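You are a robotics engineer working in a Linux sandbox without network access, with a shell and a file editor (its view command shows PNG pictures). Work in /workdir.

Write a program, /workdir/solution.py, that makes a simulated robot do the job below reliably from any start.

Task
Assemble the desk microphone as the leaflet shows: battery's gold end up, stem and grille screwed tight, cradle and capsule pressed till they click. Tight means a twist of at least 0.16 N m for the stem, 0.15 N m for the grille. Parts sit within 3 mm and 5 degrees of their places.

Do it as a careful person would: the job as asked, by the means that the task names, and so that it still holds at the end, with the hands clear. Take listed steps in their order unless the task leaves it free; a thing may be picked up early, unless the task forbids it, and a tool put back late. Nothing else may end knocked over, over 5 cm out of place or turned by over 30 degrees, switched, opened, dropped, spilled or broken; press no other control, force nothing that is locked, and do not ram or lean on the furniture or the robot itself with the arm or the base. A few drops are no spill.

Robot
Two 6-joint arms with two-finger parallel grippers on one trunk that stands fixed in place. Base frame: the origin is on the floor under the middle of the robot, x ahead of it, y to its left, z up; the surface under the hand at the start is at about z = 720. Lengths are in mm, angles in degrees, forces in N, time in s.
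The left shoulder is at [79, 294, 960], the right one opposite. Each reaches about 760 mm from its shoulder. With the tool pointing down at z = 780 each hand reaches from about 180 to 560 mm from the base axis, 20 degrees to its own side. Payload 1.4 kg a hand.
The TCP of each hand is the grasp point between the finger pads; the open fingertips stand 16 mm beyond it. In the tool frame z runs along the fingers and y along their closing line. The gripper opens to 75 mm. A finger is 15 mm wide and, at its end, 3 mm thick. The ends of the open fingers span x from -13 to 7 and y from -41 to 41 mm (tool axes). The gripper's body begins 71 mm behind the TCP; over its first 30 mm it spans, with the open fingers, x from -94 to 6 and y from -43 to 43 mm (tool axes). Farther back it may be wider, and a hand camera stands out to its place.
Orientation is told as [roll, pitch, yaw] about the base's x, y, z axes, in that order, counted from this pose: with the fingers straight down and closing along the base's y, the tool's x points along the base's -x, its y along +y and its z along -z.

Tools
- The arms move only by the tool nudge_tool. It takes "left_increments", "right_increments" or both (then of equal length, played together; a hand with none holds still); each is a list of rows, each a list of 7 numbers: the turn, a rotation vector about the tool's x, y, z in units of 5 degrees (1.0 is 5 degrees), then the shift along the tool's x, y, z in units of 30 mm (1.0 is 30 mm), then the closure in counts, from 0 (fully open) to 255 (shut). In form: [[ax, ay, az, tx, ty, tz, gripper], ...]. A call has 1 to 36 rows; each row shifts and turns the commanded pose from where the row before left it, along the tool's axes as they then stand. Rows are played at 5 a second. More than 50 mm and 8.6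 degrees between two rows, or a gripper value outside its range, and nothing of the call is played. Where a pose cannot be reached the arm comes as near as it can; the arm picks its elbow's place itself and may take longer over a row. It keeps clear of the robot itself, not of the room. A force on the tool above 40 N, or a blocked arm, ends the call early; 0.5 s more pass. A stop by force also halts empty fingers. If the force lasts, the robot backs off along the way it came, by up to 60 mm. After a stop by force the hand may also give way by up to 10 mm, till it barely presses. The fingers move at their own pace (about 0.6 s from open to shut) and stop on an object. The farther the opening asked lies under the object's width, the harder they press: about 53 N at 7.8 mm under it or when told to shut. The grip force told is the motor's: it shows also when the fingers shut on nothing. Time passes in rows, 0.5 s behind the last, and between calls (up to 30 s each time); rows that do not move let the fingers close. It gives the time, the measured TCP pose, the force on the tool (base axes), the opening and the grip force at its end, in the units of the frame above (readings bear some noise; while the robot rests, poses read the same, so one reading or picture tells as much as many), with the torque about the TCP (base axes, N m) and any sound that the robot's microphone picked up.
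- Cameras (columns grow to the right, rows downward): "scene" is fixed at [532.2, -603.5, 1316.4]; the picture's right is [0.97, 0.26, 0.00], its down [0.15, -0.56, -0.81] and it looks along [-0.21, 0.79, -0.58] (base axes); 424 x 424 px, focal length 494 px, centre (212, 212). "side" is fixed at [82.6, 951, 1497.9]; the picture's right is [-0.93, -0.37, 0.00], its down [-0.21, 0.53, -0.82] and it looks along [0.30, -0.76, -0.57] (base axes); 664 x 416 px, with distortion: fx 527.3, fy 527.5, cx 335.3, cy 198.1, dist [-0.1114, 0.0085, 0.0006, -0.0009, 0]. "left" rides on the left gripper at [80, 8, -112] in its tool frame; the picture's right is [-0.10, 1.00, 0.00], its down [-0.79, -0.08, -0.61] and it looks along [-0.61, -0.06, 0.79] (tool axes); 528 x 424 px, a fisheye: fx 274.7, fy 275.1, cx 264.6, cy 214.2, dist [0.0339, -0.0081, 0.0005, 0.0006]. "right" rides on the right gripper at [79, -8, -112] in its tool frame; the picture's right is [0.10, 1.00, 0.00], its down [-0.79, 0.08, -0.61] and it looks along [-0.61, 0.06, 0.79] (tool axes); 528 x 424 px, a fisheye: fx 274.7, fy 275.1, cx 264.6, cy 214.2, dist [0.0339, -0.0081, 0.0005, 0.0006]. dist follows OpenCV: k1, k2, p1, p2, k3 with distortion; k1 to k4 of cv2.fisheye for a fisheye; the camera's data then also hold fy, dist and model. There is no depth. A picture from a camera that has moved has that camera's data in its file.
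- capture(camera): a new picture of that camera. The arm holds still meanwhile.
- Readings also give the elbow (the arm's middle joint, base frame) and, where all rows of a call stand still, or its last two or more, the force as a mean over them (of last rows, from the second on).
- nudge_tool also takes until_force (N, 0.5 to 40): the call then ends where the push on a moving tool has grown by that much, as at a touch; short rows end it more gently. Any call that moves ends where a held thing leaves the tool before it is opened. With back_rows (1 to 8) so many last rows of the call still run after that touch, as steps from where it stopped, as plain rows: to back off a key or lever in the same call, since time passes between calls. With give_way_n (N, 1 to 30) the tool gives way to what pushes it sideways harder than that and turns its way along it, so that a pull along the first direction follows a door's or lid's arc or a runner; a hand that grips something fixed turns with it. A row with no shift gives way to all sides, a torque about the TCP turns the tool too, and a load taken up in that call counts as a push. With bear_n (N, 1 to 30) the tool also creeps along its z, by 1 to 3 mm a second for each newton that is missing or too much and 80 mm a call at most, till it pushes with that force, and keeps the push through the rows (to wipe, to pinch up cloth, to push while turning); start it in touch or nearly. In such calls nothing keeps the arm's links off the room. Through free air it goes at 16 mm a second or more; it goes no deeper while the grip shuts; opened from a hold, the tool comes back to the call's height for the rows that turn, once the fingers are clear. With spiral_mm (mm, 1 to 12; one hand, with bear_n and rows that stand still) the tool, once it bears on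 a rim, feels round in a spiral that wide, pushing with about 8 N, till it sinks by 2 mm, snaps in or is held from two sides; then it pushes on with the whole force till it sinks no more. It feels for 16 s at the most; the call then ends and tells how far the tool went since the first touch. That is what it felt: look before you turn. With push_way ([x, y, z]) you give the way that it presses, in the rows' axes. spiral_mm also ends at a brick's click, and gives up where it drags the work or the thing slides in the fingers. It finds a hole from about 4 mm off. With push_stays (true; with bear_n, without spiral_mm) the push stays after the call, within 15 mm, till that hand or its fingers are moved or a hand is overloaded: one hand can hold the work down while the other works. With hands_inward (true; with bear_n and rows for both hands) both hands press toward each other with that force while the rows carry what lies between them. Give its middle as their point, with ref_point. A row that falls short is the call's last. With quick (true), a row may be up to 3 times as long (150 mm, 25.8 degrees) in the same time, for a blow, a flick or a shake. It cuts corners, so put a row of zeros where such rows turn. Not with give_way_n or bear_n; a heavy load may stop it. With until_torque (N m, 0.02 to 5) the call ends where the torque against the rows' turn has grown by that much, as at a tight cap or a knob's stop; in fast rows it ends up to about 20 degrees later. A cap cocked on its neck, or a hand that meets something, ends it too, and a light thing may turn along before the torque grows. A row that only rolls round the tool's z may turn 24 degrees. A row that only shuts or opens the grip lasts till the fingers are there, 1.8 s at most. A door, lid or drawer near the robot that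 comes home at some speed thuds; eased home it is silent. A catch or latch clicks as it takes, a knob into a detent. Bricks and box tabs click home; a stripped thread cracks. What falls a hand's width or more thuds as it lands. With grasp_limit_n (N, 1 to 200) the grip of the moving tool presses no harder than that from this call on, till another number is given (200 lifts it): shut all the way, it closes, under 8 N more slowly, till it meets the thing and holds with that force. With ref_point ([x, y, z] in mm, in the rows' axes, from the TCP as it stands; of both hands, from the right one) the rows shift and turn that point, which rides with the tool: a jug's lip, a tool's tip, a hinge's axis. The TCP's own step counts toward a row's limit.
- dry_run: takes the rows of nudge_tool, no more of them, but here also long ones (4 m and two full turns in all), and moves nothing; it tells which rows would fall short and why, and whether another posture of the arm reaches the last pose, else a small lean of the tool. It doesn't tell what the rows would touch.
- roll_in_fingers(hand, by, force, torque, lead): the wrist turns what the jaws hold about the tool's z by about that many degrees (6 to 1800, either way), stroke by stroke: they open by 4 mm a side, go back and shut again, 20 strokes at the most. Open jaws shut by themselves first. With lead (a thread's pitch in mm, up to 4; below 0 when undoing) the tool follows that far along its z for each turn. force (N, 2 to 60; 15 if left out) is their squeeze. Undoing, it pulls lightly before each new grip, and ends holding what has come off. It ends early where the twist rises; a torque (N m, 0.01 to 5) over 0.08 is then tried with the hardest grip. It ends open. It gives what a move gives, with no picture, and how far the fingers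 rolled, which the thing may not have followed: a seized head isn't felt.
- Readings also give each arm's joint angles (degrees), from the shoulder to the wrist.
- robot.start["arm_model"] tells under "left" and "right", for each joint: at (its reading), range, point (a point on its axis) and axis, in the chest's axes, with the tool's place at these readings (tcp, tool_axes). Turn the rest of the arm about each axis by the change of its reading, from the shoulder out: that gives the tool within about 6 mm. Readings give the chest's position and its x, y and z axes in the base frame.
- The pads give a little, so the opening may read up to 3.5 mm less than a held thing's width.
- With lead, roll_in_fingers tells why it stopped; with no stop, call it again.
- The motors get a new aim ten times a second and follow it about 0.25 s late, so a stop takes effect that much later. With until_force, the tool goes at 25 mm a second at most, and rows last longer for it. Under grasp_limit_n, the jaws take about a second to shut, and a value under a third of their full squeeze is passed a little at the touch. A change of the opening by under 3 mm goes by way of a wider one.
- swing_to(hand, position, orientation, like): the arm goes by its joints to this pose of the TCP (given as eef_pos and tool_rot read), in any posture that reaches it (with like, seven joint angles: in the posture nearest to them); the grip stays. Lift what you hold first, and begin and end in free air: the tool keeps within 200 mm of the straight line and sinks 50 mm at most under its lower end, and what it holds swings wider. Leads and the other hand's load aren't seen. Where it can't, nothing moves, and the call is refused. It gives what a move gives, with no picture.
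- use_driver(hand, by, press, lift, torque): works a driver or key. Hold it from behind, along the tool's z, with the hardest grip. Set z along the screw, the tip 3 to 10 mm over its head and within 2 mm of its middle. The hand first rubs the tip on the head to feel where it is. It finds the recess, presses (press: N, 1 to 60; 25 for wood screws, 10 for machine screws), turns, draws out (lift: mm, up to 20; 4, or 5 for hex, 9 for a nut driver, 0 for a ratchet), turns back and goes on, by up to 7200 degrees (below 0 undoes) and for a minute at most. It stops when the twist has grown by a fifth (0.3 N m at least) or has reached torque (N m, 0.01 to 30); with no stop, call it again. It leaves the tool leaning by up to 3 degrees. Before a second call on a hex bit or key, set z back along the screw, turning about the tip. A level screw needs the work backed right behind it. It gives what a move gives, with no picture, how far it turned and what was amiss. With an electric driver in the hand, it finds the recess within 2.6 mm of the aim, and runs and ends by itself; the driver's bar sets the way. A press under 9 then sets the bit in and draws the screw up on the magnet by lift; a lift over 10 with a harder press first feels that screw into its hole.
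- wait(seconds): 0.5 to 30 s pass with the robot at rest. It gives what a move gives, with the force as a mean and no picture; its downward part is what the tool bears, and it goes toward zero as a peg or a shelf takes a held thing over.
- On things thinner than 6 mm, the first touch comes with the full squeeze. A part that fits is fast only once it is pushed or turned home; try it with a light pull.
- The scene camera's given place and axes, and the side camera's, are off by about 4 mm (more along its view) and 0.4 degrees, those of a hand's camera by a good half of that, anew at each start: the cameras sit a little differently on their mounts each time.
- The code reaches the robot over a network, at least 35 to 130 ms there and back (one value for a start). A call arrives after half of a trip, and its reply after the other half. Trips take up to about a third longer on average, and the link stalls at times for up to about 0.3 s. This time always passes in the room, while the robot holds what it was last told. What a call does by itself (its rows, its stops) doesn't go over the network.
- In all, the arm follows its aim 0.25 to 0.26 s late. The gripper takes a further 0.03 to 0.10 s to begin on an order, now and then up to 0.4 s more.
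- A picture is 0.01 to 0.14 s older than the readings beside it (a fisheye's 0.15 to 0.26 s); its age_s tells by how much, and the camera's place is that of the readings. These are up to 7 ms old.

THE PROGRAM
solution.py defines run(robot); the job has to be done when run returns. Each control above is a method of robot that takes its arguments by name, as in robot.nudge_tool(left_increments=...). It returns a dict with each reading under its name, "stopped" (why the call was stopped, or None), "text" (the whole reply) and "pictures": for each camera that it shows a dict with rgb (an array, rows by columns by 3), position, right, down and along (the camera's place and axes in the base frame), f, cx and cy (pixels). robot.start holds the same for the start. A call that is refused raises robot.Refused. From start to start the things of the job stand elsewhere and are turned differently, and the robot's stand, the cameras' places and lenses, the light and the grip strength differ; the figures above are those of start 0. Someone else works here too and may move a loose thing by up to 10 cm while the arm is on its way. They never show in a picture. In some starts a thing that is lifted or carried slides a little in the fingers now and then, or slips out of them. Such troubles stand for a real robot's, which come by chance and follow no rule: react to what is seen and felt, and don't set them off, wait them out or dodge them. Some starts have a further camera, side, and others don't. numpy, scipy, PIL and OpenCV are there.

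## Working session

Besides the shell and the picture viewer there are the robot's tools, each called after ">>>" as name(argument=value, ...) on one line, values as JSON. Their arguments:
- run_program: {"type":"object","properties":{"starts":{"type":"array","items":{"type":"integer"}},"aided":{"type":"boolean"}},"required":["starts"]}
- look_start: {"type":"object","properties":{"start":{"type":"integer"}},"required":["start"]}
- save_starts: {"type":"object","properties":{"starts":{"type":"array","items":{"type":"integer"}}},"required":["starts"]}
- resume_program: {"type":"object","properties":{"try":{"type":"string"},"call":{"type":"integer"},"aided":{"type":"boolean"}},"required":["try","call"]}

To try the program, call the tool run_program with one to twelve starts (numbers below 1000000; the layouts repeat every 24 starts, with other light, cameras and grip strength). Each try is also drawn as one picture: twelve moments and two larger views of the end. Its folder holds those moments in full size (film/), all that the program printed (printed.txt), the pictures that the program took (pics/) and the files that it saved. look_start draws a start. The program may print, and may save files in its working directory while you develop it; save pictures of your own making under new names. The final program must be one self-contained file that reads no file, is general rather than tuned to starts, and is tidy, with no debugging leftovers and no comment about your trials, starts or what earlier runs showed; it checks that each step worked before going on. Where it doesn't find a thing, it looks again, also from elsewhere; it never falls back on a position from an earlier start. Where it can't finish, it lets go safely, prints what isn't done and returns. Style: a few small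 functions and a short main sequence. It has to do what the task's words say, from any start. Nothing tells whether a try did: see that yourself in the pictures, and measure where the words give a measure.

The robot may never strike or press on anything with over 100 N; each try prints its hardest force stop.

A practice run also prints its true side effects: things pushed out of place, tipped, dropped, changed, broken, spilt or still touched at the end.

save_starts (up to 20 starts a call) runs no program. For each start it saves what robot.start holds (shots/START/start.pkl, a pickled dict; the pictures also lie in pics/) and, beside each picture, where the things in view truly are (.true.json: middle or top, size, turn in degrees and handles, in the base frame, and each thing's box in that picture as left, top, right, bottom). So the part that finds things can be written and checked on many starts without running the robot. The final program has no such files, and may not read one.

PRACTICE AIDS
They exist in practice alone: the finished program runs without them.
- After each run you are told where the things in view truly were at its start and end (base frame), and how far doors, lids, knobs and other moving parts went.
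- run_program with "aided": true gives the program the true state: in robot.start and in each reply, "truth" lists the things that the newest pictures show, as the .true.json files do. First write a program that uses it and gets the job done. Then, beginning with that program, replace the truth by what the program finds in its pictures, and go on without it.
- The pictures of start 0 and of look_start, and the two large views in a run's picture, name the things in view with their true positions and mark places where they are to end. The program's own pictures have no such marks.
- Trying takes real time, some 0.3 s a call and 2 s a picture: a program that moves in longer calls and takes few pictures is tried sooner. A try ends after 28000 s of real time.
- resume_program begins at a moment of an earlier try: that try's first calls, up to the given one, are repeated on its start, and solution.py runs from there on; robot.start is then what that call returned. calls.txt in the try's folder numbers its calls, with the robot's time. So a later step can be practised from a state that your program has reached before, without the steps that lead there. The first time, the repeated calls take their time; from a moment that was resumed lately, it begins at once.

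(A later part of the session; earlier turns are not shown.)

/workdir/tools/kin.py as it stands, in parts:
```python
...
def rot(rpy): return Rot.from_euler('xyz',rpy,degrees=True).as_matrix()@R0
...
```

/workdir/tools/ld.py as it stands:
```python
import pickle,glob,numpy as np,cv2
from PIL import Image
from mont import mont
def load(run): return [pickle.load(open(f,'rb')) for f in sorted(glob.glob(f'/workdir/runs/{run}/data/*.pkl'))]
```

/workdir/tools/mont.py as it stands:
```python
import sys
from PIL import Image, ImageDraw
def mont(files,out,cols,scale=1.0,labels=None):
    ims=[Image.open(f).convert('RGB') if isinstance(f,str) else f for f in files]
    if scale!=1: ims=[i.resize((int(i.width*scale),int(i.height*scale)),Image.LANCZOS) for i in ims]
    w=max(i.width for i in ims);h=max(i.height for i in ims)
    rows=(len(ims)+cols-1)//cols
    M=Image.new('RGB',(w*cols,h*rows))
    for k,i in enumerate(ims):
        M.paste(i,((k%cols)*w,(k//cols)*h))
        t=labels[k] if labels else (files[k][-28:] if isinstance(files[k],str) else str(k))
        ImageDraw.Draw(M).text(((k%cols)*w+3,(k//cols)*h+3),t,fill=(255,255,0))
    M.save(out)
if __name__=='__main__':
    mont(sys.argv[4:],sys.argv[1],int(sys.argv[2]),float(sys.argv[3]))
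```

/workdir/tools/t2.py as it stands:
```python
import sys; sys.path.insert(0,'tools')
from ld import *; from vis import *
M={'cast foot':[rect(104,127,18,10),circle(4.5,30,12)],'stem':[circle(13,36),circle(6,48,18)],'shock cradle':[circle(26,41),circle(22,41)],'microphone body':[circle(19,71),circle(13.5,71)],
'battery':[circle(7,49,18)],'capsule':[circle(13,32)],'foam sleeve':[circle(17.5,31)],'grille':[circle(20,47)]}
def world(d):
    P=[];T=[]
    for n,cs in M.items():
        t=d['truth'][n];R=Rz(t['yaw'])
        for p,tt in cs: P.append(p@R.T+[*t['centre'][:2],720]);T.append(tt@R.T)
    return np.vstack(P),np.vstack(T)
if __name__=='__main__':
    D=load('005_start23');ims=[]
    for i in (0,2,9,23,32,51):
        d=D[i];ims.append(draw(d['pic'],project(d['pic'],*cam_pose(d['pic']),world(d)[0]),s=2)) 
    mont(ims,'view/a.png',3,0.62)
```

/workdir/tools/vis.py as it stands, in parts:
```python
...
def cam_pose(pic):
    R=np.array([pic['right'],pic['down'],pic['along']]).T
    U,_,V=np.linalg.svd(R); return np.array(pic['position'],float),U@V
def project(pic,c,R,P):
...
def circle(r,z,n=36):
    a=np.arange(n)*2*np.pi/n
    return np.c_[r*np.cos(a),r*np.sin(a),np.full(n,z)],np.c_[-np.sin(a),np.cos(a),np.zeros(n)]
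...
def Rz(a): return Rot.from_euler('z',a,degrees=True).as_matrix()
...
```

View /workdir/view/a.png

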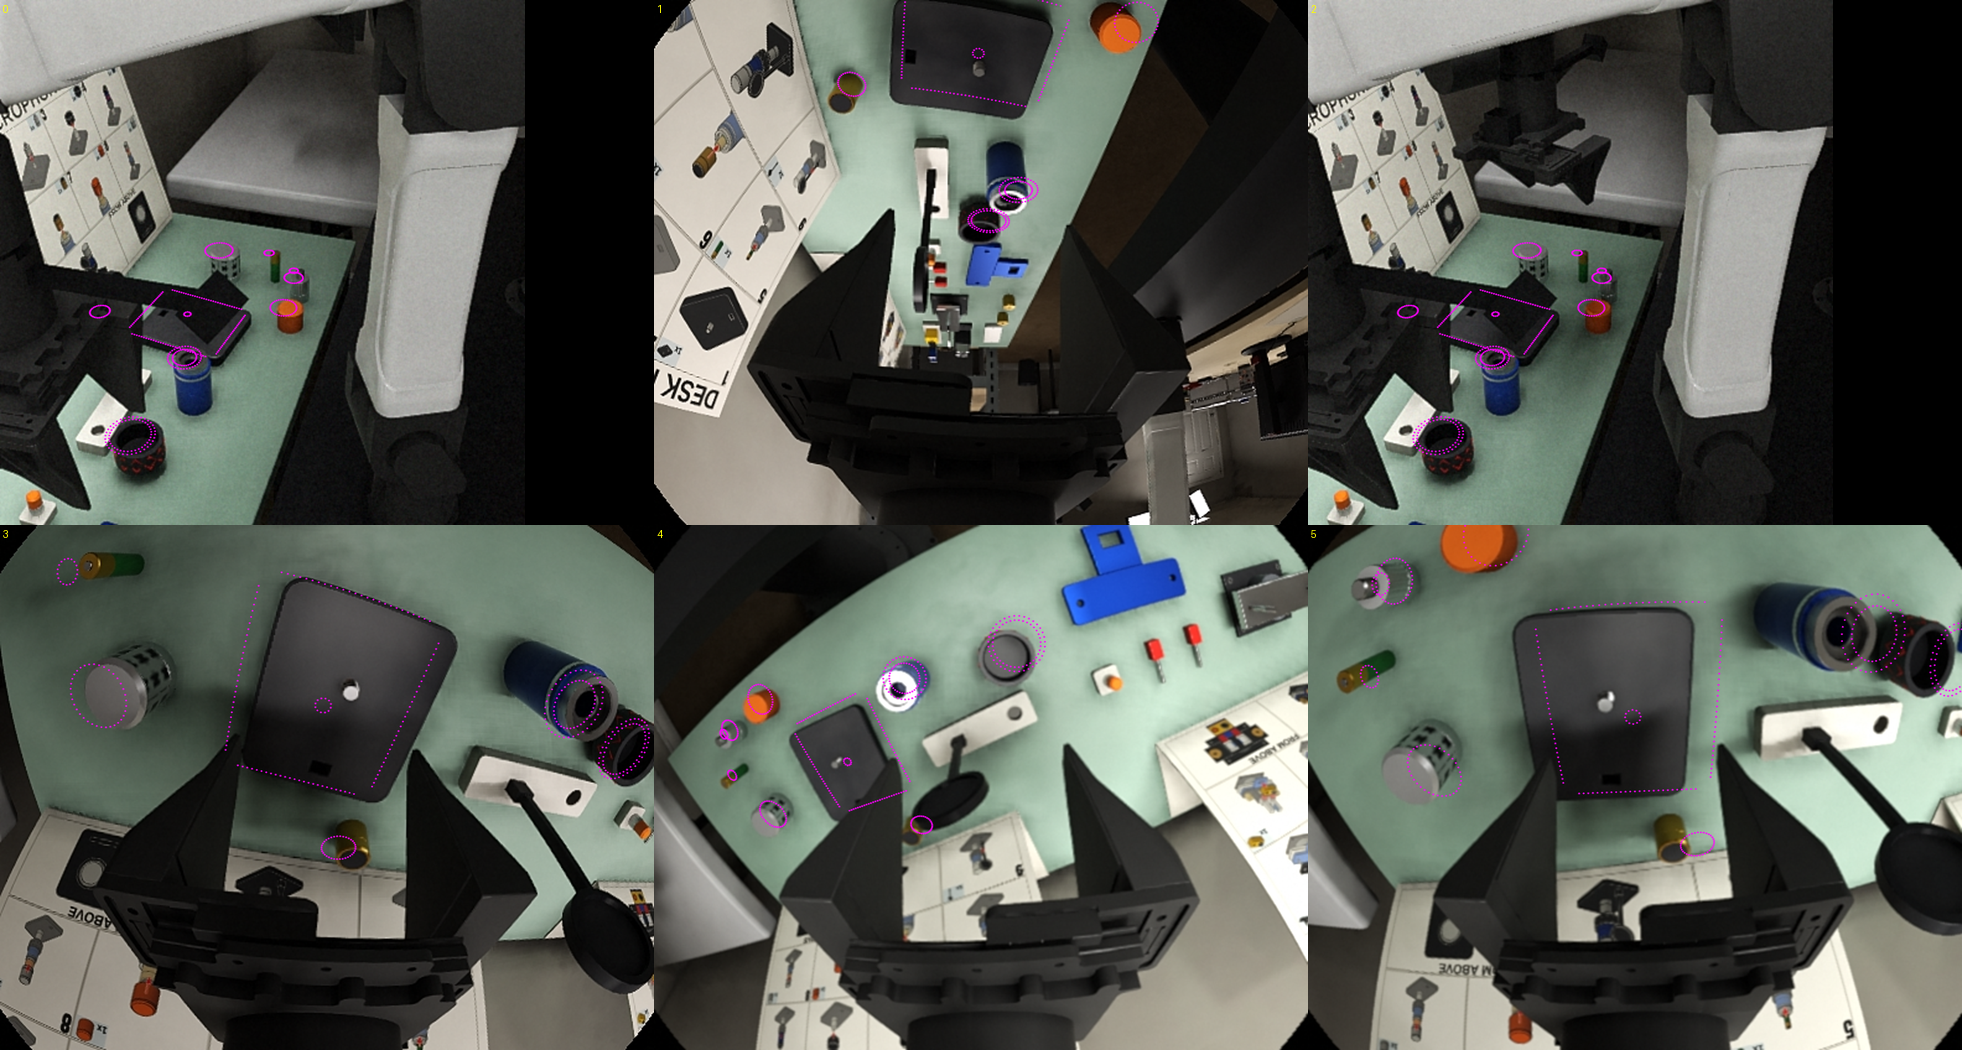

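```bash
cd /workdir; cat >> tools/vis.py <<'E'

def prep(pic):
    if 'g' in pic: return
    im=np.sqrt(pic['rgb'].astype(np.float32)/255+0.01)
    im=cv2.GaussianBlur(im,(0,0),0.6)
    pic['g']=np.dstack([cv2.Sobel(im,cv2.CV_32F,1,0,ksize=1),cv2.Sobel(im,cv2.CV_32F,0,1,ksize=1)])/2
    h,w=im.shape[:2]
    m=np.zeros((h,w),np.uint8);m[3:-3,3:-3]=1
    if pic.get('model')=='fisheye':
        yy,xx=np.mgrid[:h,:w];m[np.hypot(xx-264,yy-212)>292]=0
        cv2.fillPoly(m,[np.array([[180,165],[205,165],[208,300],[322,300],[322,165],[350,165],[460,270],[460,424],[65,424],[65,270]])],0)
    pic['m']=m
def sample(a,uv):
    sh=uv.shape[:-1];u=uv.reshape(-1,2).astype(np.float32)
    n=len(u);pad=(-n)%1000;u=np.vstack([u,np.zeros((pad,2),np.float32)]).reshape(-1,1000,2)
    if a.ndim==3 and a.shape[2]>4: o=np.dstack([cv2.remap(np.ascontiguousarray(a[...,k:k+3]),u,None,cv2.INTER_LINEAR) for k in (0,3)])
    else: o=cv2.remap(a,u,None,cv2.INTER_LINEAR)
    return o.reshape(-1,*a.shape[2:])[:n].reshape(*sh,*a.shape[2:])
def strength(pic,uv,n):
    g=sample(pic['g'],uv)
    d=g[...,:3]*n[...,:1]+g[...,3:]*n[...,1:]
    t=g[...,:3]*-n[...,1:]+g[...,3:]*n[...,:1]
    return np.linalg.norm(d,axis=-1),np.linalg.norm(t,axis=-1)
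def normals(pic,c,R,P,T):
    uv=project(pic,c,R,P);t=project(pic,c,R,P+T*.1)-uv
    t/=np.linalg.norm(t,axis=-1,keepdims=True)+1e-12
    return uv,np.stack([t[...,1],-t[...,0]],-1)
def match(pic,uv,n,reach):
    o=np.arange(-reach-.5,reach+.6,.5)
    s,t=strength(pic,uv[:,None]+o[None,:,None]*n[:,None],n[:,None])
    pk=(s[:,1:-1]>=s[:,:-2])&(s[:,1:-1]>s[:,2:])&(s[:,1:-1]>1.5*t[:,1:-1])
    sc=np.where(pk,np.sqrt(s[:,1:-1])*np.exp(-.5*(o[1:-1]/reach)**2),0);k=sc.argmax(1)+1;i=np.arange(len(uv))
    a,b,cc=s[i,np.maximum(k-2,0)],s[i,k],s[i,np.minimum(k+2,len(o)-1)]
    off=o[k]+np.clip(.5*(a-cc)/(a-2*b+cc-1e-9),-.5,.5)
    w=np.clip((b-.008)/.04,0,1)*(sc.max(1)>0)*(sample(pic['m'],uv)>0)
    return uv+off[:,None]*n,w
def fit_cam(pic,c,R,P,T,reaches=(6,4,3,2,1.5,1.5)):
    for reach in reaches:
        uv,n=normals(pic,c,R,P,T);e,w=match(pic,uv,n,reach)
        for it in range(3):
            uv=project(pic,c,R,P);r=((e-uv)*n).sum(1)
            J=np.zeros((len(P),6))
            for k in range(6):
                d=np.zeros(6);d[k]=.01
                J[:,k]=((project(pic,c+d[:3],Rot.from_rotvec(d[3:],degrees=True).as_matrix()@R,P)-uv)*n).sum(1)/.01
            W=w/(1+(r/(reach/4))**2)
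            H=J.T@(J*W[:,None])+np.diag([.02]*3+[.2]*3)*reach
            d=np.linalg.solve(H,J.T@(W*r));c=c+d[:3];R=Rot.from_rotvec(d[3:],degrees=True).as_matrix()@R
    return c,R,(w*(abs(r)<.7)).sum()/max(1,(sample(pic['m'],uv)>0).sum()),np.sqrt(np.diag(np.linalg.inv(H)))*.3
def coarse(pic,c,R,P,T):
    best=[]
    for roll in (-6,-4,-2,0,2,4,6):
        R1=R@Rot.from_rotvec([0,0,roll],degrees=True).as_matrix()
        a=np.arange(-7,7.1,.5);A=np.stack(np.meshgrid(a,a,[0]),-1).reshape(-1,3)
        Rs=R1@Rot.from_rotvec(A,degrees=True).as_matrix()
        _,n=normals(pic,c,R1,P,T)
        uv=project(pic,np.zeros(3),np.eye(3),(P-c)@Rs)
        if 'gb' not in pic: pic['gb']=dict(g=cv2.GaussianBlur(pic['g'],(0,0),1.5))
        s,t=strength(pic['gb'],uv,n[None]);sc=((np.minimum(s,.02)-np.minimum(t,.02))*sample(pic['m'],uv)).sum(1)
        best.append((sc.max(),Rs[sc.argmax()]))
    return [b[1] for b in sorted(best,key=lambda b:-b[0])[:3]]
E
cat > tools/t3.py <<'E'
import sys; sys.path.insert(0,'tools')
from t2 import *
from kin import *
np.set_printoptions(precision=1,suppress=True,linewidth=200)
for run in sys.argv[1:]:
    D=load(run);out={}
    for i,d in enumerate(D):
        pic=d['pic'];prep(pic);c0,R0_=cam_pose(pic);P,T=world(d)
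        c,R,q,sd=max((fit_cam(pic,c0,R,P,T) for R in coarse(pic,c0,R0_,P[::2],T[::2])),key=lambda x:x[2])
        out[i]=(c,R,q,sd)
        h=d['cam']
        if h in('left','right'):
            p,Rt=np.array(d['r'][h+'_eef_pos']),rot(d['r'][h+'_tool_rot'])
            pt=c+R@R0_.T@(p-c0)
            print(i,h[0],'q %.2f'%q,'dTCP',pt-p,'drot',Rot.from_matrix(R@R0_.T).as_rotvec(degrees=True),'tool',Rt.T@Rot.from_matrix(R@R0_.T).as_rotvec(degrees=True),np.array(d['r'][h+'_joint angles'])[[0,1,3,4,5,6]].round())
    pickle.dump(out,open(f'runs/{run}/poses.pkl','wb'))
E
time python3 tools/t3.py 005_start23
```

```text
2 r q 0.71 dTCP [-3.9 -7.4 -3.4] drot [-1.8  1.8  0.3] tool [-1.7  1.8  0.5] [ 41.  22.  87.  53.  72. -44.]
5 r q 0.68 dTCP [ 2.1 -6.5 -4.6] drot [-0.4  4.3  0.6] tool [-4.3  0.2 -0.1] [ 36.  28.  72.  78.  85. -57.]
6 r q 0.73 dTCP [-4.9 -8.3 -4.9] drot [-2.3  1.3  0.3] tool [-1.   2.5  0.1] [ 46.  38.  56.  66.  77. -32.]
7 r q 0.68 dTCP [-1.6 -4.4  1.3] drot [-0.8  3.5  0.6] tool [-0.6  3.6 -0.5] [ 31.  -4. 113.  57.  92.  11.]
8 r q 0.76 dTCP [ 1.4 -8.4 -5.5] drot [-2.5  2.4  0.2] tool [-1.5  3.2 -0.1] [ 58.  36.  58.  83.  90. -14.]
11 r q 0.67 dTCP [ 1.9 -5.8 -1.9] drot [1.1 3.8 0. ] tool [-3.4  2.   0. ] [ 24.  10.  95.  74.  90. -19.]
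12 r q 0.67 dTCP [ 0.3 -3.8 -0.9] drot [-1.8  2.8  0.3] tool [-0.7  3.2 -0.3] [41. 39. 61. 80. 90. -3.]
13 r q 0.70 dTCP [-1.3 -7.2 -5.2] drot [-1.6  2.5  0.3] tool [ 0.1  3.  -0.4] [44. 26. 76. 66. 93. 14.]
16 r q 0.74 dTCP [-5.4 -5.9 -3.9] drot [-1.7  1.9  0.5] tool [-1.9  1.7  0.2] [ 41.  31.  69.  65.  74. -46.]
17 r q 0.71 dTCP [ 1.1 -7.7 -6.4] drot [-2.1  3.2  0.8] tool [ 0.5  3.7 -1. ] [45. 25. 76. 58. 99. 22.]
18 r q 0.67 dTCP [ 0.7 -8.9 -3.4] drot [-1.8  3.4  0.3] tool [ 2.4  2.8 -1. ] [ 48.  11.  94.  68. 105.  62.]
19 r q 0.68 dTCP [ 2.7 -8.8 -3.1] drot [-1.9  3.2  0.1] tool [ 0.6  3.7 -0.2] [48. 35. 67. 73. 92. 26.]
22 r q 0.63 dTCP [ 1.2 -8.8 -4.4] drot [-1.5  3.6  0.5] tool [ 1.9  3.3 -0.9] [ 45.  36.  56.  81. 100.  53.]
23 r q 0.55 dTCP [  3.2 -10.5  -2.3] drot [-1.1  3.1  0. ] tool [ 0.9  3.1 -0. ] [41. 51. 69. 60. 90. 37.]
24 r q 0.60 dTCP [ 2.  -7.3  1.5] drot [-1.2  3.5 -0.1] tool [0.9 3.6 0.1] [ 39.  19. 122.  39.  90.  34.]
25 r q 0.71 dTCP [ 1.4 -8.8 -1.3] drot [-1.2  3.6 -0. ] tool [-3.4  1.5  0. ] [ 50.  19. 122.  38.  90. -35.]
26 r q 0.60 dTCP [ 3.2 -6.7  1.3] drot [0.1 4.3 0.5] tool [ 0.4  4.3 -0.5] [ 29.  21. 118.  40.  90.  35.]
27 r q 0.73 dTCP [ 2.9 -7.8 -2.7] drot [-0.5  4.3  0.3] tool [-4.   1.7 -0.3] [ 40.  21. 118.  40.  90. -34.]
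28 r q 0.54 dTCP [ 3.5 -8.7 -0.3] drot [-1.8  3.3  0. ] tool [ 1.   3.6 -0. ] [ 48.  28. 109.  43.  90.  35.]
29 r q 0.61 dTCP [  3.5 -11.2  -1.3] drot [-1.6  3.7 -0. ] tool [-3.8  1.4  0. ] [ 58.  27. 109.  44.  90. -35.]
30 r q 0.78 dTCP [ 1.7 -8.  -1.7] drot [1.  2.8 0.5] tool [-0.4  3.  -0.5] [25. 34. 98. 47. 90. 36.]
31 r q 0.67 dTCP [ 1.5 -6.3 -2.4] drot [-0.3  3.9  0.3] tool [-3.6  1.6 -0.3] [ 33.  33.  99.  47.  90. -36.]
32 l q 0.65 dTCP [-2.1  8.9  1.9] drot [1.6 1.8 1. ] tool [-0.7  2.3 -1.1] [22. 28. 77. 83. 90.  0.]
35 l q 0.61 dTCP [ 0.8 10.5  2.5] drot [3.2 1.6 1.2] tool [-0.9  3.5 -1.2] [ 38.  40.  56.  85.  90. -11.]
36 l q 0.53 dTCP [-4.7  5.4 -1.6] drot [2.5 2.6 0.8] tool [-2.7  2.5  0.1] [ 32.  10.  93.  61. 102.  32.]
37 l q 0.67 dTCP [-5.6 -0.8  1. ] drot [1.7 1.6 0.9] tool [-2.2 -0.3 -1.1] [10. 23. 87. 72. 86. 59.]
40 l q 0.63 dTCP [-3.5  9.5 -5. ] drot [3.1 1.7 1.4] tool [-3.1  2.2 -0.2] [ 43.  12.  92.  56. 103.  32.]
41 l q 0.60 dTCP [ 2.1 -6.1 -9.2] drot [7.6 1.9 3. ] tool [-7.5  3.7  0.2] [ 53.  31.  68.  61. 105.  36.]
44 l q 0.64 dTCP [1.7 9.1 0.5] drot [2.5 1.9 1. ] tool [ 1.7  2.7 -0.9] [ 32.  16.  98.  70.  93. -52.]
45 l q 0.55 dTCP [-7.2 11.3 -6.1] drot [ 3.4 -0.8  2. ] tool [-1.6  3.2 -1.9] [ 47.  23.  77.  76.  88. -31.]
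46 l q 0.56 dTCP [-0.5 11.  -6.2] drot [2.  3.  1.1] tool [ 1.   3.3 -1.5] [ 26.  -7. 119.  51.  79. -30.]
47 l q 0.53 dTCP [-1.4 13.5 -0.7] drot [2.9 1.6 1.4] tool [ 0.2  3.3 -1.5] [ 39.  22.  79.  74.  87. -28.]
50 l q 0.63 dTCP [-0.8  9.3  0.9] drot [2.5 1.2 0.7] tool [-0.7  2.6 -0.9] [ 33.  24.  80.  84.  92. -15.]
51 l q 0.55 dTCP [ 1.6 12.6 -0.8] drot [2.9 1.7 1.3] tool [-2.8  1.9 -1.3] [41. 49. 73. 59. 90. 37.]
52 l q 0.62 dTCP [13.6 17.1 -0.7] drot [5.1 0.6 0.7] tool [ 1.9  4.8 -0.9] [ 68.  54.  63.  66.  88. -36.]
53 l q 0.55 dTCP [ 7.4 14.7 -0.7] drot [4.7 2.9 1.1] tool [-3.   4.6 -1.1] [61. 55. 62. 66. 90. 37.]
54 l q 0.57 dTCP [-2.2  3.1  2.2] drot [1.5 2.8 1.1] tool [-2.6  1.9 -1. ] [ 10.  22. 117.  40.  90.  35.]
55 l q 0.64 dTCP [ 9.  18.  -2.2] drot [ 3.7 -0.4  1.7] tool [ 0.3  3.7 -1.7] [ 65.  42.  84.  54.  90. -36.]
56 l q 0.55 dTCP [ 6.9 18.   4.8] drot [2.7 4.2 0.7] tool [-1.1  4.9 -0.7] [58. 42. 85. 53. 90. 37.]
real	0m24.232s
user	0m23.544s
sys	0m2.306s
```

```bash
cd /workdir; python3 tools/t3.py 005_start18 005_start4 > /tmp/o.txt; cat > tools/t4.py <<'E'
import sys; sys.path.insert(0,'tools')
from t2 import *
from scipy.ndimage import maximum_filter
ims=[];lab=[]
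data=[]
for run in ['005_start23','005_start18','005_start4']:
    D=load(run);po=pickle.load(open(f'runs/{run}/poses.pkl','rb'))
    for i,d in enumerate(D):
        if d['cam'] in('left','right') and po[i][2]>.5: prep(d['pic']);data.append((d,po[i]))
rs=np.arange(2,29,.25);zs=np.arange(0,76,.5)
a=np.arange(24)*2*np.pi/24
for n in M:
    acc=np.zeros((2,len(zs),len(rs)));cnt=np.zeros((2,1,1))
    for d,(c,R,q,sd) in data:
        t=d['truth'][n];o=np.array([*t['centre'][:2],720.]);pic=d['pic']
        if np.linalg.norm(o-c)>290 or sample(pic['m'],project(pic,c,R,o+np.array([[0,0,30.]])))[0]==0: continue
        # refine own position
        P=np.vstack([p for p,_ in M[n]])@Rz(t['yaw']).T+o;T=np.vstack([p for _,p in M[n]])@Rz(t['yaw']).T
        g=np.arange(-2,2.01,.25);G=np.stack(np.meshgrid(g,g,[0]),-1).reshape(-1,1,3)
        uv,nn=normals(pic,c,R,P+G,T);s,tt=strength(pic,uv,nn);o=o+G[np.argmax(np.sqrt(s).sum(1)),0]
        P=np.stack(np.broadcast_arrays(rs[None,:,None]*np.cos(a),rs[None,:,None]*np.sin(a),zs[:,None,None]),-1)+o
        T=np.c_[-np.sin(a),np.cos(a),0*a]
        uv,nn=normals(pic,c,R,P,T);s,tt=strength(pic,uv,nn);v=np.sqrt(np.maximum(s-tt,0))
        near=(np.c_[np.cos(a),np.sin(a)]@(c-o)[:2])>0
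        acc[0]+=v.mean(2);acc[1]+=v[...,near].mean(2);cnt+=1
    acc/=cnt
    for k in (0,1):
        A=acc[k];pk=(A==maximum_filter(A,(7,5)))&(A>A.max()*.55)
        print(n,['all','near'][k],int(cnt[0,0,0]),sorted([(float(rs[j]),float(zs[i]),round(float(A[i,j]),2)) for i,j in zip(*np.nonzero(pk))],key=lambda x:-x[2])[:8])
        im=cv2.applyColorMap((A/A.max()*255).astype(np.uint8)[::-1],cv2.COLORMAP_TURBO)[...,::-1]
        ims.append(Image.fromarray(cv2.resize(im,None,fx=2,fy=4,interpolation=cv2.INTER_NEAREST)));lab.append(n)
mont(ims[::2]+ims[1::2],'view/a.png',8,1,lab[::2]*2)
E
time python3 tools/t4.py
```

```text
cast foot all 12 [(7.75, 0.0, 0.07), (9.0, 0.0, 0.07), (5.75, 2.5, 0.06), (6.5, 2.5, 0.06), (6.75, 4.5, 0.06), (2.0, 9.5, 0.06), (4.75, 74.0, 0.06), (2.0, 0.0, 0.05)]
cast foot near 12 [(2.75, 72.5, 0.08), (4.75, 74.0, 0.08), (7.75, 0.0, 0.07), (10.5, 1.5, 0.07), (8.0, 10.5, 0.07), (9.0, 12.0, 0.07), (9.25, 2.5, 0.06), (2.0, 3.0, 0.06)]
stem all 14 [(12.75, 36.5, 0.3), (6.25, 37.0, 0.26), (4.75, 49.0, 0.23), (6.25, 47.0, 0.21)]
stem near 14 [(6.0, 36.5, 0.37), (12.75, 36.5, 0.34), (4.75, 49.0, 0.23)]
shock cradle all 2 [(22.0, 41.0, 0.27), (26.25, 42.5, 0.24), (25.0, 10.5, 0.23), (20.5, 21.0, 0.2), (28.0, 26.0, 0.2), (23.75, 47.5, 0.2), (27.0, 21.0, 0.19), (24.0, 34.5, 0.19)]
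shock cradle near 2 [(26.75, 19.5, 0.3), (22.0, 41.0, 0.3), (26.25, 42.5, 0.25), (19.25, 32.0, 0.22), (24.25, 0.0, 0.21), (25.0, 52.5, 0.2), (27.0, 35.0, 0.18), (22.25, 28.5, 0.17)]
microphone body all 14 [(7.5, 64.5, 0.35), (13.5, 71.0, 0.27), (18.5, 71.5, 0.25), (21.25, 60.0, 0.22), (20.25, 68.5, 0.2)]
microphone body near 14 [(7.75, 65.5, 0.37), (20.25, 57.5, 0.27), (18.75, 71.5, 0.24), (20.75, 1.0, 0.23), (21.25, 55.5, 0.23), (18.75, 63.5, 0.23), (13.25, 70.5, 0.23), (14.5, 72.0, 0.22)]
battery all 15 [(6.75, 49.0, 0.31), (2.25, 51.0, 0.22), (7.0, 1.0, 0.2)]
battery near 15 [(7.0, 1.0, 0.3), (6.75, 48.5, 0.29), (6.25, 33.0, 0.22), (2.0, 51.0, 0.21)]
capsule all 13 [(12.75, 32.0, 0.3), (10.5, 34.5, 0.3)]
capsule near 13 [(11.0, 35.0, 0.29), (12.75, 31.5, 0.28), (13.0, 36.0, 0.26), (13.0, 2.0, 0.24)]
foam sleeve all 18 [(17.5, 31.0, 0.3), (15.5, 34.5, 0.22), (17.75, 3.0, 0.18)]
foam sleeve near 18 [(17.5, 2.5, 0.3), (17.5, 31.0, 0.29), (15.0, 34.0, 0.18)]
grille all 19 [(19.75, 47.0, 0.22), (22.25, 42.5, 0.17)]
grille near 19 [(19.5, 46.0, 0.24), (18.0, 38.0, 0.17), (22.5, 42.5, 0.17), (21.75, 9.0, 0.15), (20.0, 15.5, 0.14), (22.25, 18.5, 0.14), (21.5, 19.0, 0.14), (22.5, 25.5, 0.14)]
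real	0m17.384s
user	0m15.956s
sys	0m2.127s
```

View /workdir/view/a.png

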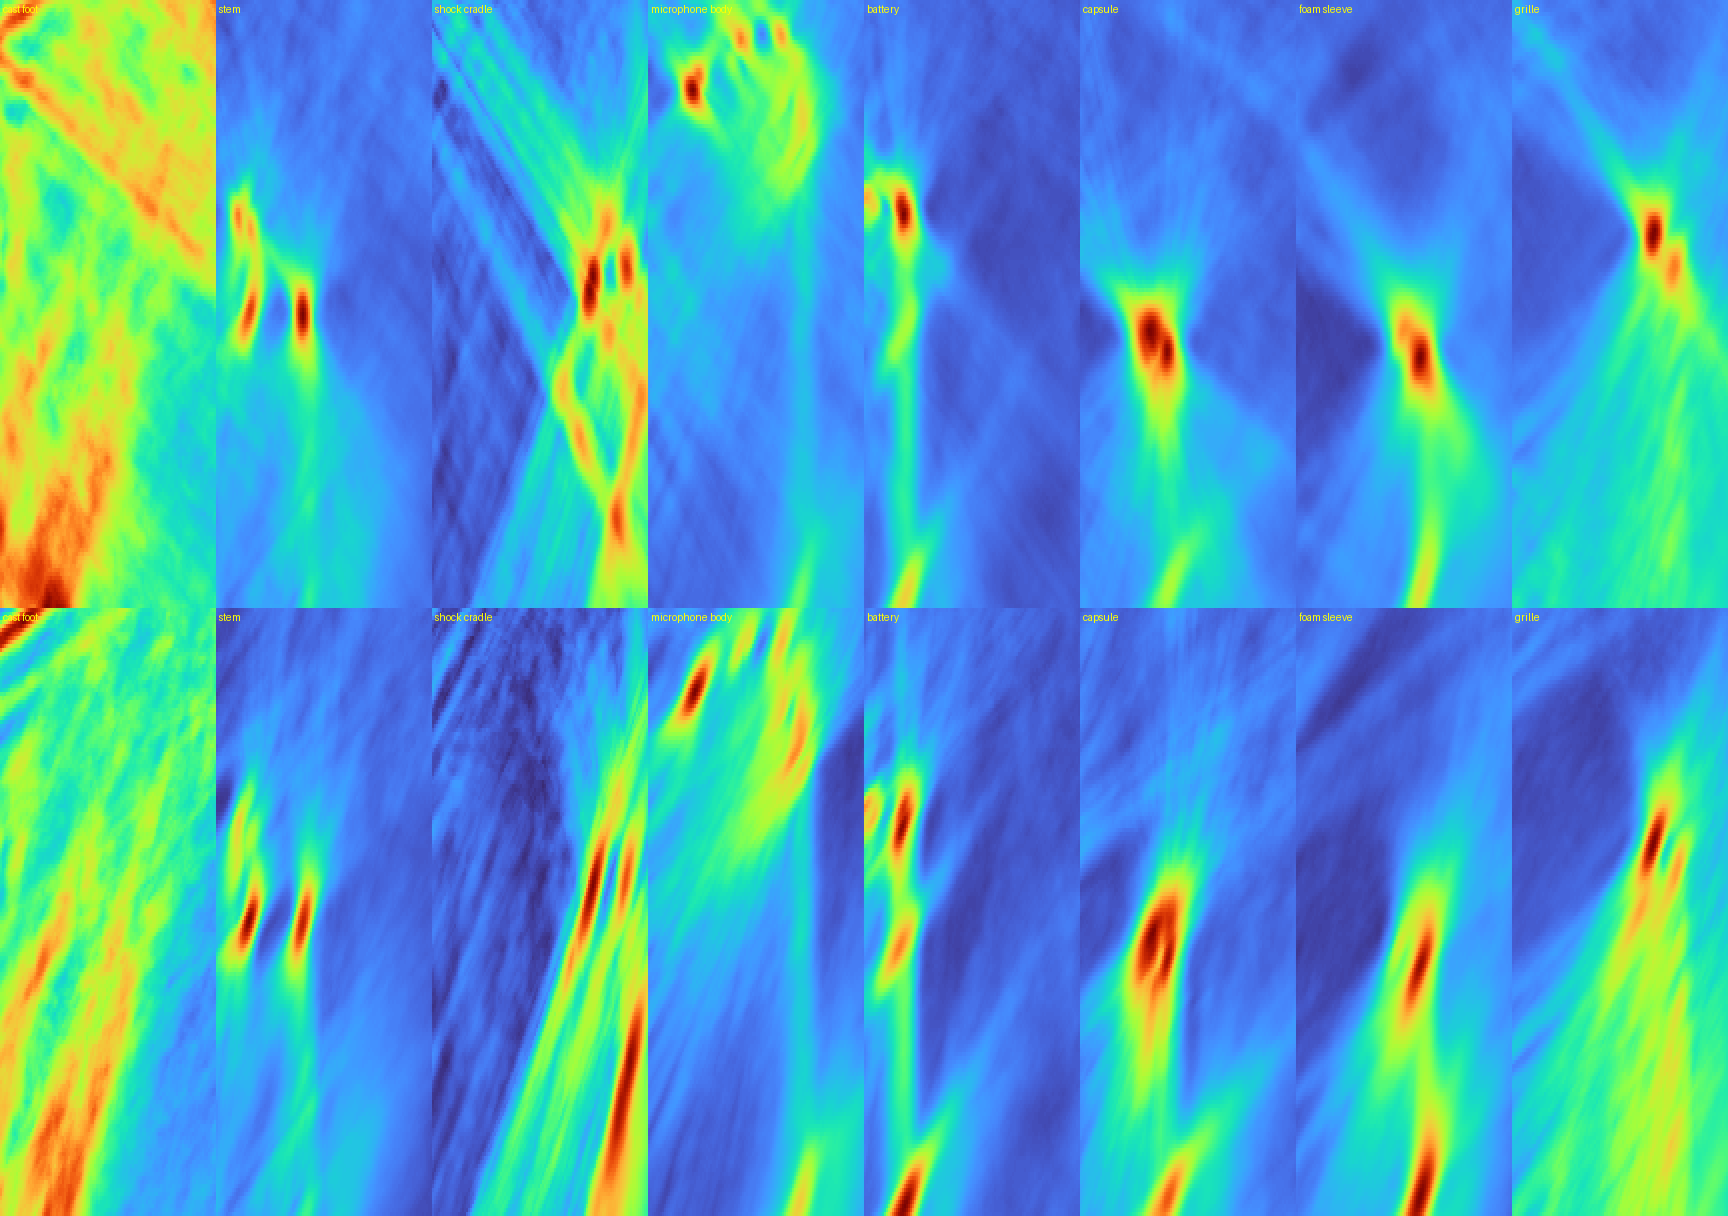

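```bash
cd /workdir; cat > tools/t5.py <<'E'
import sys; sys.path.insert(0,'tools')
from t2 import *
def rectify(pic,c,R,o,ex,ey,xr,yr,s=4,grid=10,gain=0.6):
    xs=np.arange(xr[0],xr[1],1/s);ys=np.arange(yr[1],yr[0],-1/s)
    P=o+xs[None,:,None]*ex+ys[:,None,None]*ey
    im=cv2.remap(pic['rgb'],project(pic,c,R,P).astype(np.float32),None,cv2.INTER_CUBIC)
    im=(255*(im/255.)**gain).astype(np.uint8)
    for x in range(-200,201,grid):
        for y in range(-200,201,grid):
            cv2.circle(im,(int((x-xr[0])*s),int((yr[1]-y)*s)),2 if x==0 or y==0 else 1,(255,0,255),-1)
    return Image.fromarray(im)
if __name__=='__main__':
    ims=[]
    for run,i in [('005_start23',23),('005_start18',23),('005_start4',23),('005_start4',51)]:
        D=load(run);po=pickle.load(open(f'runs/{run}/poses.pkl','rb'));d=D[i];t=d['truth']['cast foot'];R=Rz(t['yaw'])
        ims.append(rectify(d['pic'],*po[i][:2],np.array([*t['centre'][:2],738]),R[:,0],R[:,1],(-60,60),(-72,72)))
    run='005_start23';D=load(run);po=pickle.load(open(f'runs/{run}/poses.pkl','rb'))
    for i in (23,51,32,31):
        d=D[i];t=d['truth']['pop shield'];R=Rz(t['yaw'])
        ims.append(rectify(d['pic'],*po[i][:2],np.array([*t['centre'][:2],720]),R[:,0],R[:,2],(-80,60),(-5,190),s=3))
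    mont(ims,'view/a.png',4,1)
E
time python3 tools/t5.py
```

```text
real	0m1.607s
user	0m1.605s
sys	0m0.180s
```

View /workdir/view/a.png

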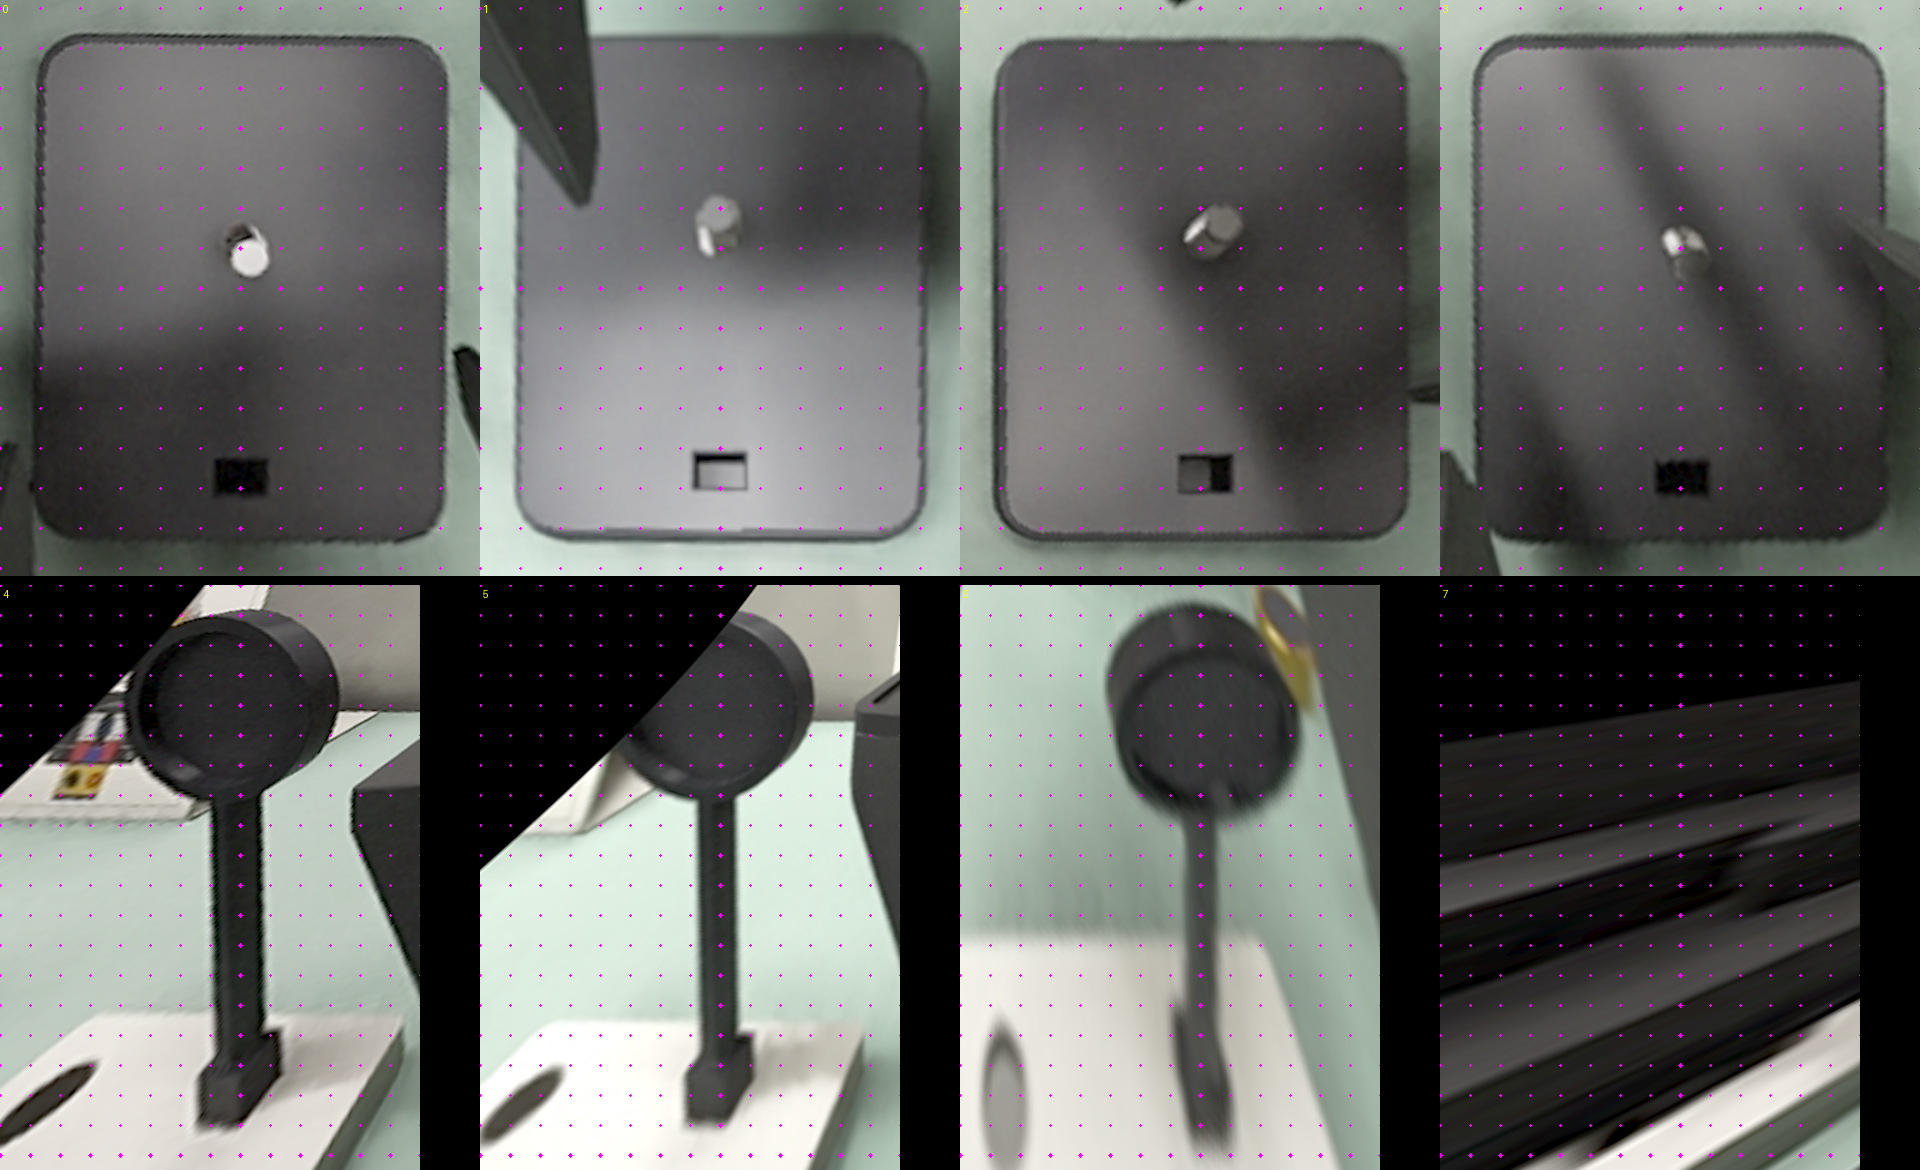

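```bash
cd /workdir; sed -i 's|im=np.sqrt(pic\[.rgb.\].astype(np.float32)/255+0.01)|im=pic["rgb"].astype(np.float32)/255|' tools/vis.py; cat > tools/ba.py <<'E'
import sys; sys.path.insert(0,'tools')
from ld import *; from vis import *
import scipy.sparse as sp, scipy.sparse.linalg as spl
np.set_printoptions(precision=2,suppress=True,linewidth=200)
RIMS={'cast foot':[[4.7,30,'a']],
'stem':[[13,36,'a'],[6,36,'n'],[5,48,'a'],[13,0,'n']],
'shock cradle':[[22,41,'a'],[26,41,'a']],
'microphone body':[[7.5,65,'a'],[13.5,71,'a'],[18.5,71,'a'],[21,60,'n'],[21,1,'n']],
'battery':[[7,49,'a'],[7,0,'n'],[7,33,'n']],
'capsule':[[13,31,'a'],[11,32,'a'],[13,1,'n']],
'foam sleeve':[[17.5,30,'a'],[17.5,1,'n']],
'grille':[[19.5,47,'a'],[22,43,'a'],[22,0,'n']]}
G={}
for n,v in RIMS.items():
    for k,(r,z,_) in enumerate(v): G[n,k,'r']=r;G[n,k,'z']=z
G.update({'w':52,'h':63.5,'zt':16,'wb':52,'hb':63.5,'stud':12,'sy':-46.5,'sw':6.5,'sh':4.5,'sz':18})
keys=list(G);gi={k:i for i,k in enumerate(keys)};g0=np.array([G[k] for k in keys],float);g=g0.copy()
def curves(n,cam):
    "points as linear maps of g: B (N,3,len(g)), const, tangents; cam in part frame"
    B=[];C=[];T=[]
    def add(c,t,**kw): pass
    for k,(r,z,kind) in enumerate(RIMS[n]):
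        for a in np.linspace(0,2*np.pi,int(12+r*1.5),endpoint=False):
            u=np.array([np.cos(a),np.sin(a),0])
            if kind=='n' and u@cam<r+.15*np.hypot(*cam[:2]): continue
            b=np.zeros((3,len(g)));b[:,gi[n,k,'r']]=u;b[2,gi[n,k,'z']]=1
            if n=='cast foot': b[1,gi['stud']]=1
            B.append(b);C.append(np.zeros(3));T.append([-u[1],u[0],0])
    if n=='cast foot':
        for ax,(k1,k2,k3),L,l in((0,('w','wb','sw'),50,2.5),(1,('h','hb','sh'),38,4.5)):
            for s in(-1,1):
                t=np.eye(3)[1-ax];over=s*cam[ax]-g[gi[k1]]
                for v in np.linspace(-L,L,20):
                    b=np.zeros((3,len(g)))
                    if over>15: b[ax,gi[k2]]=s
                    else: b[ax,gi[k1]]=s;b[2,gi['zt']]=1
                    B.append(b);C.append(t*v);T.append(t)
                for v in np.linspace(-l,l,4):
                    b=np.zeros((3,len(g)));b[ax,gi[k3]]=s;b[2,gi['sz']]=1;b[1,gi['sy']]=1
                    B.append(b);C.append(t*v);T.append(t)
    return np.array(B),np.array(C),np.array(T,float)
runs=sys.argv[1:];data=[];off={}
for run in runs:
    D=load(run);po=pickle.load(open(f'runs/{run}/poses.pkl','rb'))
    for i,d in enumerate(D):
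        if d['cam'] in('left','right') and po[i][2]>.45: prep(d['pic']);data.append([run,i,d,po[i][0],po[i][1]])
    for n in RIMS: off[run,n]=np.zeros(3)
oi={k:len(g)+3*i for i,k in enumerate(off)};N0=len(g)+3*len(off);N=N0+6*len(data)
for reach in (4,3,2.5,2,2,1.5,1.5,1.5,1.5,1.5):
    H=np.zeros((N,N));b=np.zeros(N);res=[];Q={}
    for j,(run,i,d,c,R) in enumerate(data):
        pic=d['pic'];q=[]
        for n in RIMS:
            t=d['truth'][n];o=np.array([*(t['centre'][:2]+off[run,n][:2]),720]);Rp=Rz(t['yaw']+off[run,n][2])
            B,C,T=curves(n,(c-o)@Rp);P=(B@g+C)@Rp.T+o
            uv,nn=normals(pic,c,R,P,T@Rp.T);e,w=match(pic,uv,nn,reach);r=((e-uv)*nn).sum(1)
            if w.sum()<4: continue
            JP=np.stack([((project(pic,c,R,P+.01*v)-uv)*nn).sum(1)/.01 for v in np.eye(3)],1)
            J=np.c_[np.einsum('nk,nkg->ng',JP@Rp,B),JP[:,:2],np.cross(P-o,JP)[:,2]*np.pi/180*(n=='cast foot'),-JP,-np.cross(P-c,JP)*np.pi/180]
            ix=np.r_[np.arange(len(g)),oi[run,n]+np.arange(3),N0+6*j+np.arange(6)]
            W=w/(1+(r/(reach/4))**2)
            H[np.ix_(ix,ix)]+=J.T@(J*W[:,None]);b[ix]+=J.T@(W*r);res+=list(abs(r[w>.3]));q+=list(abs(r[w>.3]))
        Q[j]=(np.median(q),len(q))
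    pw=np.r_[np.full(len(g),1.),np.full(3*len(off),10.),np.full(6*len(data),.01)]
    for k in [('microphone body',1,'z'),('microphone body',2,'z'),('stem',2,'z'),('grille',0,'z'),('cast foot',0,'z'),('capsule',1,'z'),('shock cradle',0,'z')]: pw[gi[k]]=50
    H[np.diag_indices(N)]+=pw;b[:len(g)]-=pw[:len(g)]*(g-g0)
    for k in off: b[oi[k]:oi[k]+3]-=10*off[k]
    x=np.linalg.solve(H,b);g+=x[:len(g)]
    for k in off: off[k]+=x[oi[k]:oi[k]+3]
    for j,dd in enumerate(data):
        v=x[N0+6*j:][:6];dd[3]=dd[3]+v[:3];dd[4]=Rot.from_rotvec(v[3:],degrees=True).as_matrix()@dd[4]
    print(reach,np.median(res),len(res))
for k in keys: print(k,round(g[gi[k]],2),end='; ')
print();print({k:v for k,v in off.items()})
for run in runs: pickle.dump({i:(c,R,Q[j],np.sqrt(np.diag(np.linalg.inv(H[N0+6*j:N0+6*j+6,N0+6*j:N0+6*j+6])))*.5) for j,(r_,i,d,c,R) in enumerate(data) if r_==run},open(f'runs/{run}/poses2.pkl','wb'))
E
time python3 tools/ba.py 005_start23 005_start18 005_start4
```

```text
4 0.6699293597163484 43755
3 0.3164672595010173 43296
2.5 0.26679880942655126 42873
2 0.24079444246321072 42294
2 0.22723989316106555 42265
1.5 0.21408131911779815 41370
1.5 0.20793676010072706 41371
1.5 0.20364358370849692 41368
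1.5 0.20089685195826906 41371
1.5 0.1987026333924819 41368
('cast foot', 0, 'r') 4.0; ('cast foot', 0, 'z') 29.9; ('stem', 0, 'r') 12.49; ('stem', 0, 'z') 35.83; ('stem', 1, 'r') 5.82; ('stem', 1, 'z') 36.14; ('stem', 2, 'r') 4.8; ('stem', 2, 'z') 47.95; ('stem', 3, 'r') 13.22; ('stem', 3, 'z') 0.35; ('shock cradle', 0, 'r') 22.11; ('shock cradle', 0, 'z') 40.93; ('shock cradle', 1, 'r') 26.84; ('shock cradle', 1, 'z') 40.72; ('microphone body', 0, 'r') 7.5; ('microphone body', 0, 'z') 63.93; ('microphone body', 1, 'r') 13.67; ('microphone body', 1, 'z') 70.65; ('microphone body', 2, 'r') 18.39; ('microphone body', 2, 'z') 70.86; ('microphone body', 3, 'r') 20.85; ('microphone body', 3, 'z') 58.5; ('microphone body', 4, 'r') 20.76; ('microphone body', 4, 'z') 1.23; ('battery', 0, 'r') 6.74; ('battery', 0, 'z') 48.7; ('battery', 1, 'r') 6.83; ('battery', 1, 'z') 0.59; ('battery', 2, 'r') 7.05; ('battery', 2, 'z') 33.66; ('capsule', 0, 'r') 12.07; ('capsule', 0, 'z') 30.81; ('capsule', 1, 'r') 10.52; ('capsule', 1, 'z') 32.23; ('capsule', 2, 'r') 12.84; ('capsule', 2, 'z') -0.05; ('foam sleeve', 0, 'r') 17.4; ('foam sleeve', 0, 'z') 29.0; ('foam sleeve', 1, 'r') 17.36; ('foam sleeve', 1, 'z') 0.06; ('grille', 0, 'r') 19.02; ('grille', 0, 'z') 46.98; ('grille', 1, 'r') 21.86; ('grille', 1, 'z') 43.39; ('grille', 2, 'r') 21.98; ('grille', 2, 'z') -0.16; w 52.1; h 63.61; zt 15.8; wb 50.9; hb 62.81; stud 11.54; sy -46.54; sw 6.61; sh 4.61; sz 17.41; 
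{('005_start23', 'cast foot'): array([ 0.35,  0.31, -0.4 ]), ('005_start23', 'stem'): array([0.23, 0.2 , 0.  ]), ('005_start23', 'shock cradle'): array([-0.37,  0.47,  0.  ]), ('005_start23', 'microphone body'): array([ 0.31, -0.1 ,  0.  ]), ('005_start23', 'battery'): array([-0.28,  0.19,  0.  ]), ('005_start23', 'capsule'): array([-0.37, -0.32,  0.  ]), ('005_start23', 'foam sleeve'): array([ 0.05, -0.4 ,  0.  ]), ('005_start23', 'grille'): array([ 0.08, -0.34,  0.  ]), ('005_start18', 'cast foot'): array([ 0.54, -0.38, -0.03]), ('005_start18', 'stem'): array([0.07, 0.34, 0.  ]), ('005_start18', 'shock cradle'): array([-0.29,  0.32,  0.  ]), ('005_start18', 'microphone body'): array([-0.25, -0.53,  0.  ]), ('005_start18', 'battery'): array([0.01, 0.23, 0.  ]), ('005_start18', 'capsule'): array([-0.29,  0.12,  0.  ]), ('005_start18', 'foam sleeve'): array([0.41, 0.09, 0.  ]), ('005_start18', 'grille'): array([-0.19, -0.18,  0.  ]), ('005_start4', 'cast foot'): array([ 0.27, -0.32,  0.17]), ('005_start4', 'stem'): array([-0.17,  0.31,  0.  ]), ('005_start4', 'shock cradle'): array([0.19, 0.07, 0.  ]), ('005_start4', 'microphone body'): array([0.15, 0.19, 0.  ]), ('005_start4', 'battery'): array([-0.16,  0.02,  0.  ]), ('005_start4', 'capsule'): array([0.05, 0.08, 0.  ]), ('005_start4', 'foam sleeve'): array([ 0.18, -0.08,  0.  ]), ('005_start4', 'grille'): array([-0.51, -0.26,  0.  ])}
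real	0m35.338s
user	0m34.758s
sys	0m0.768s
```

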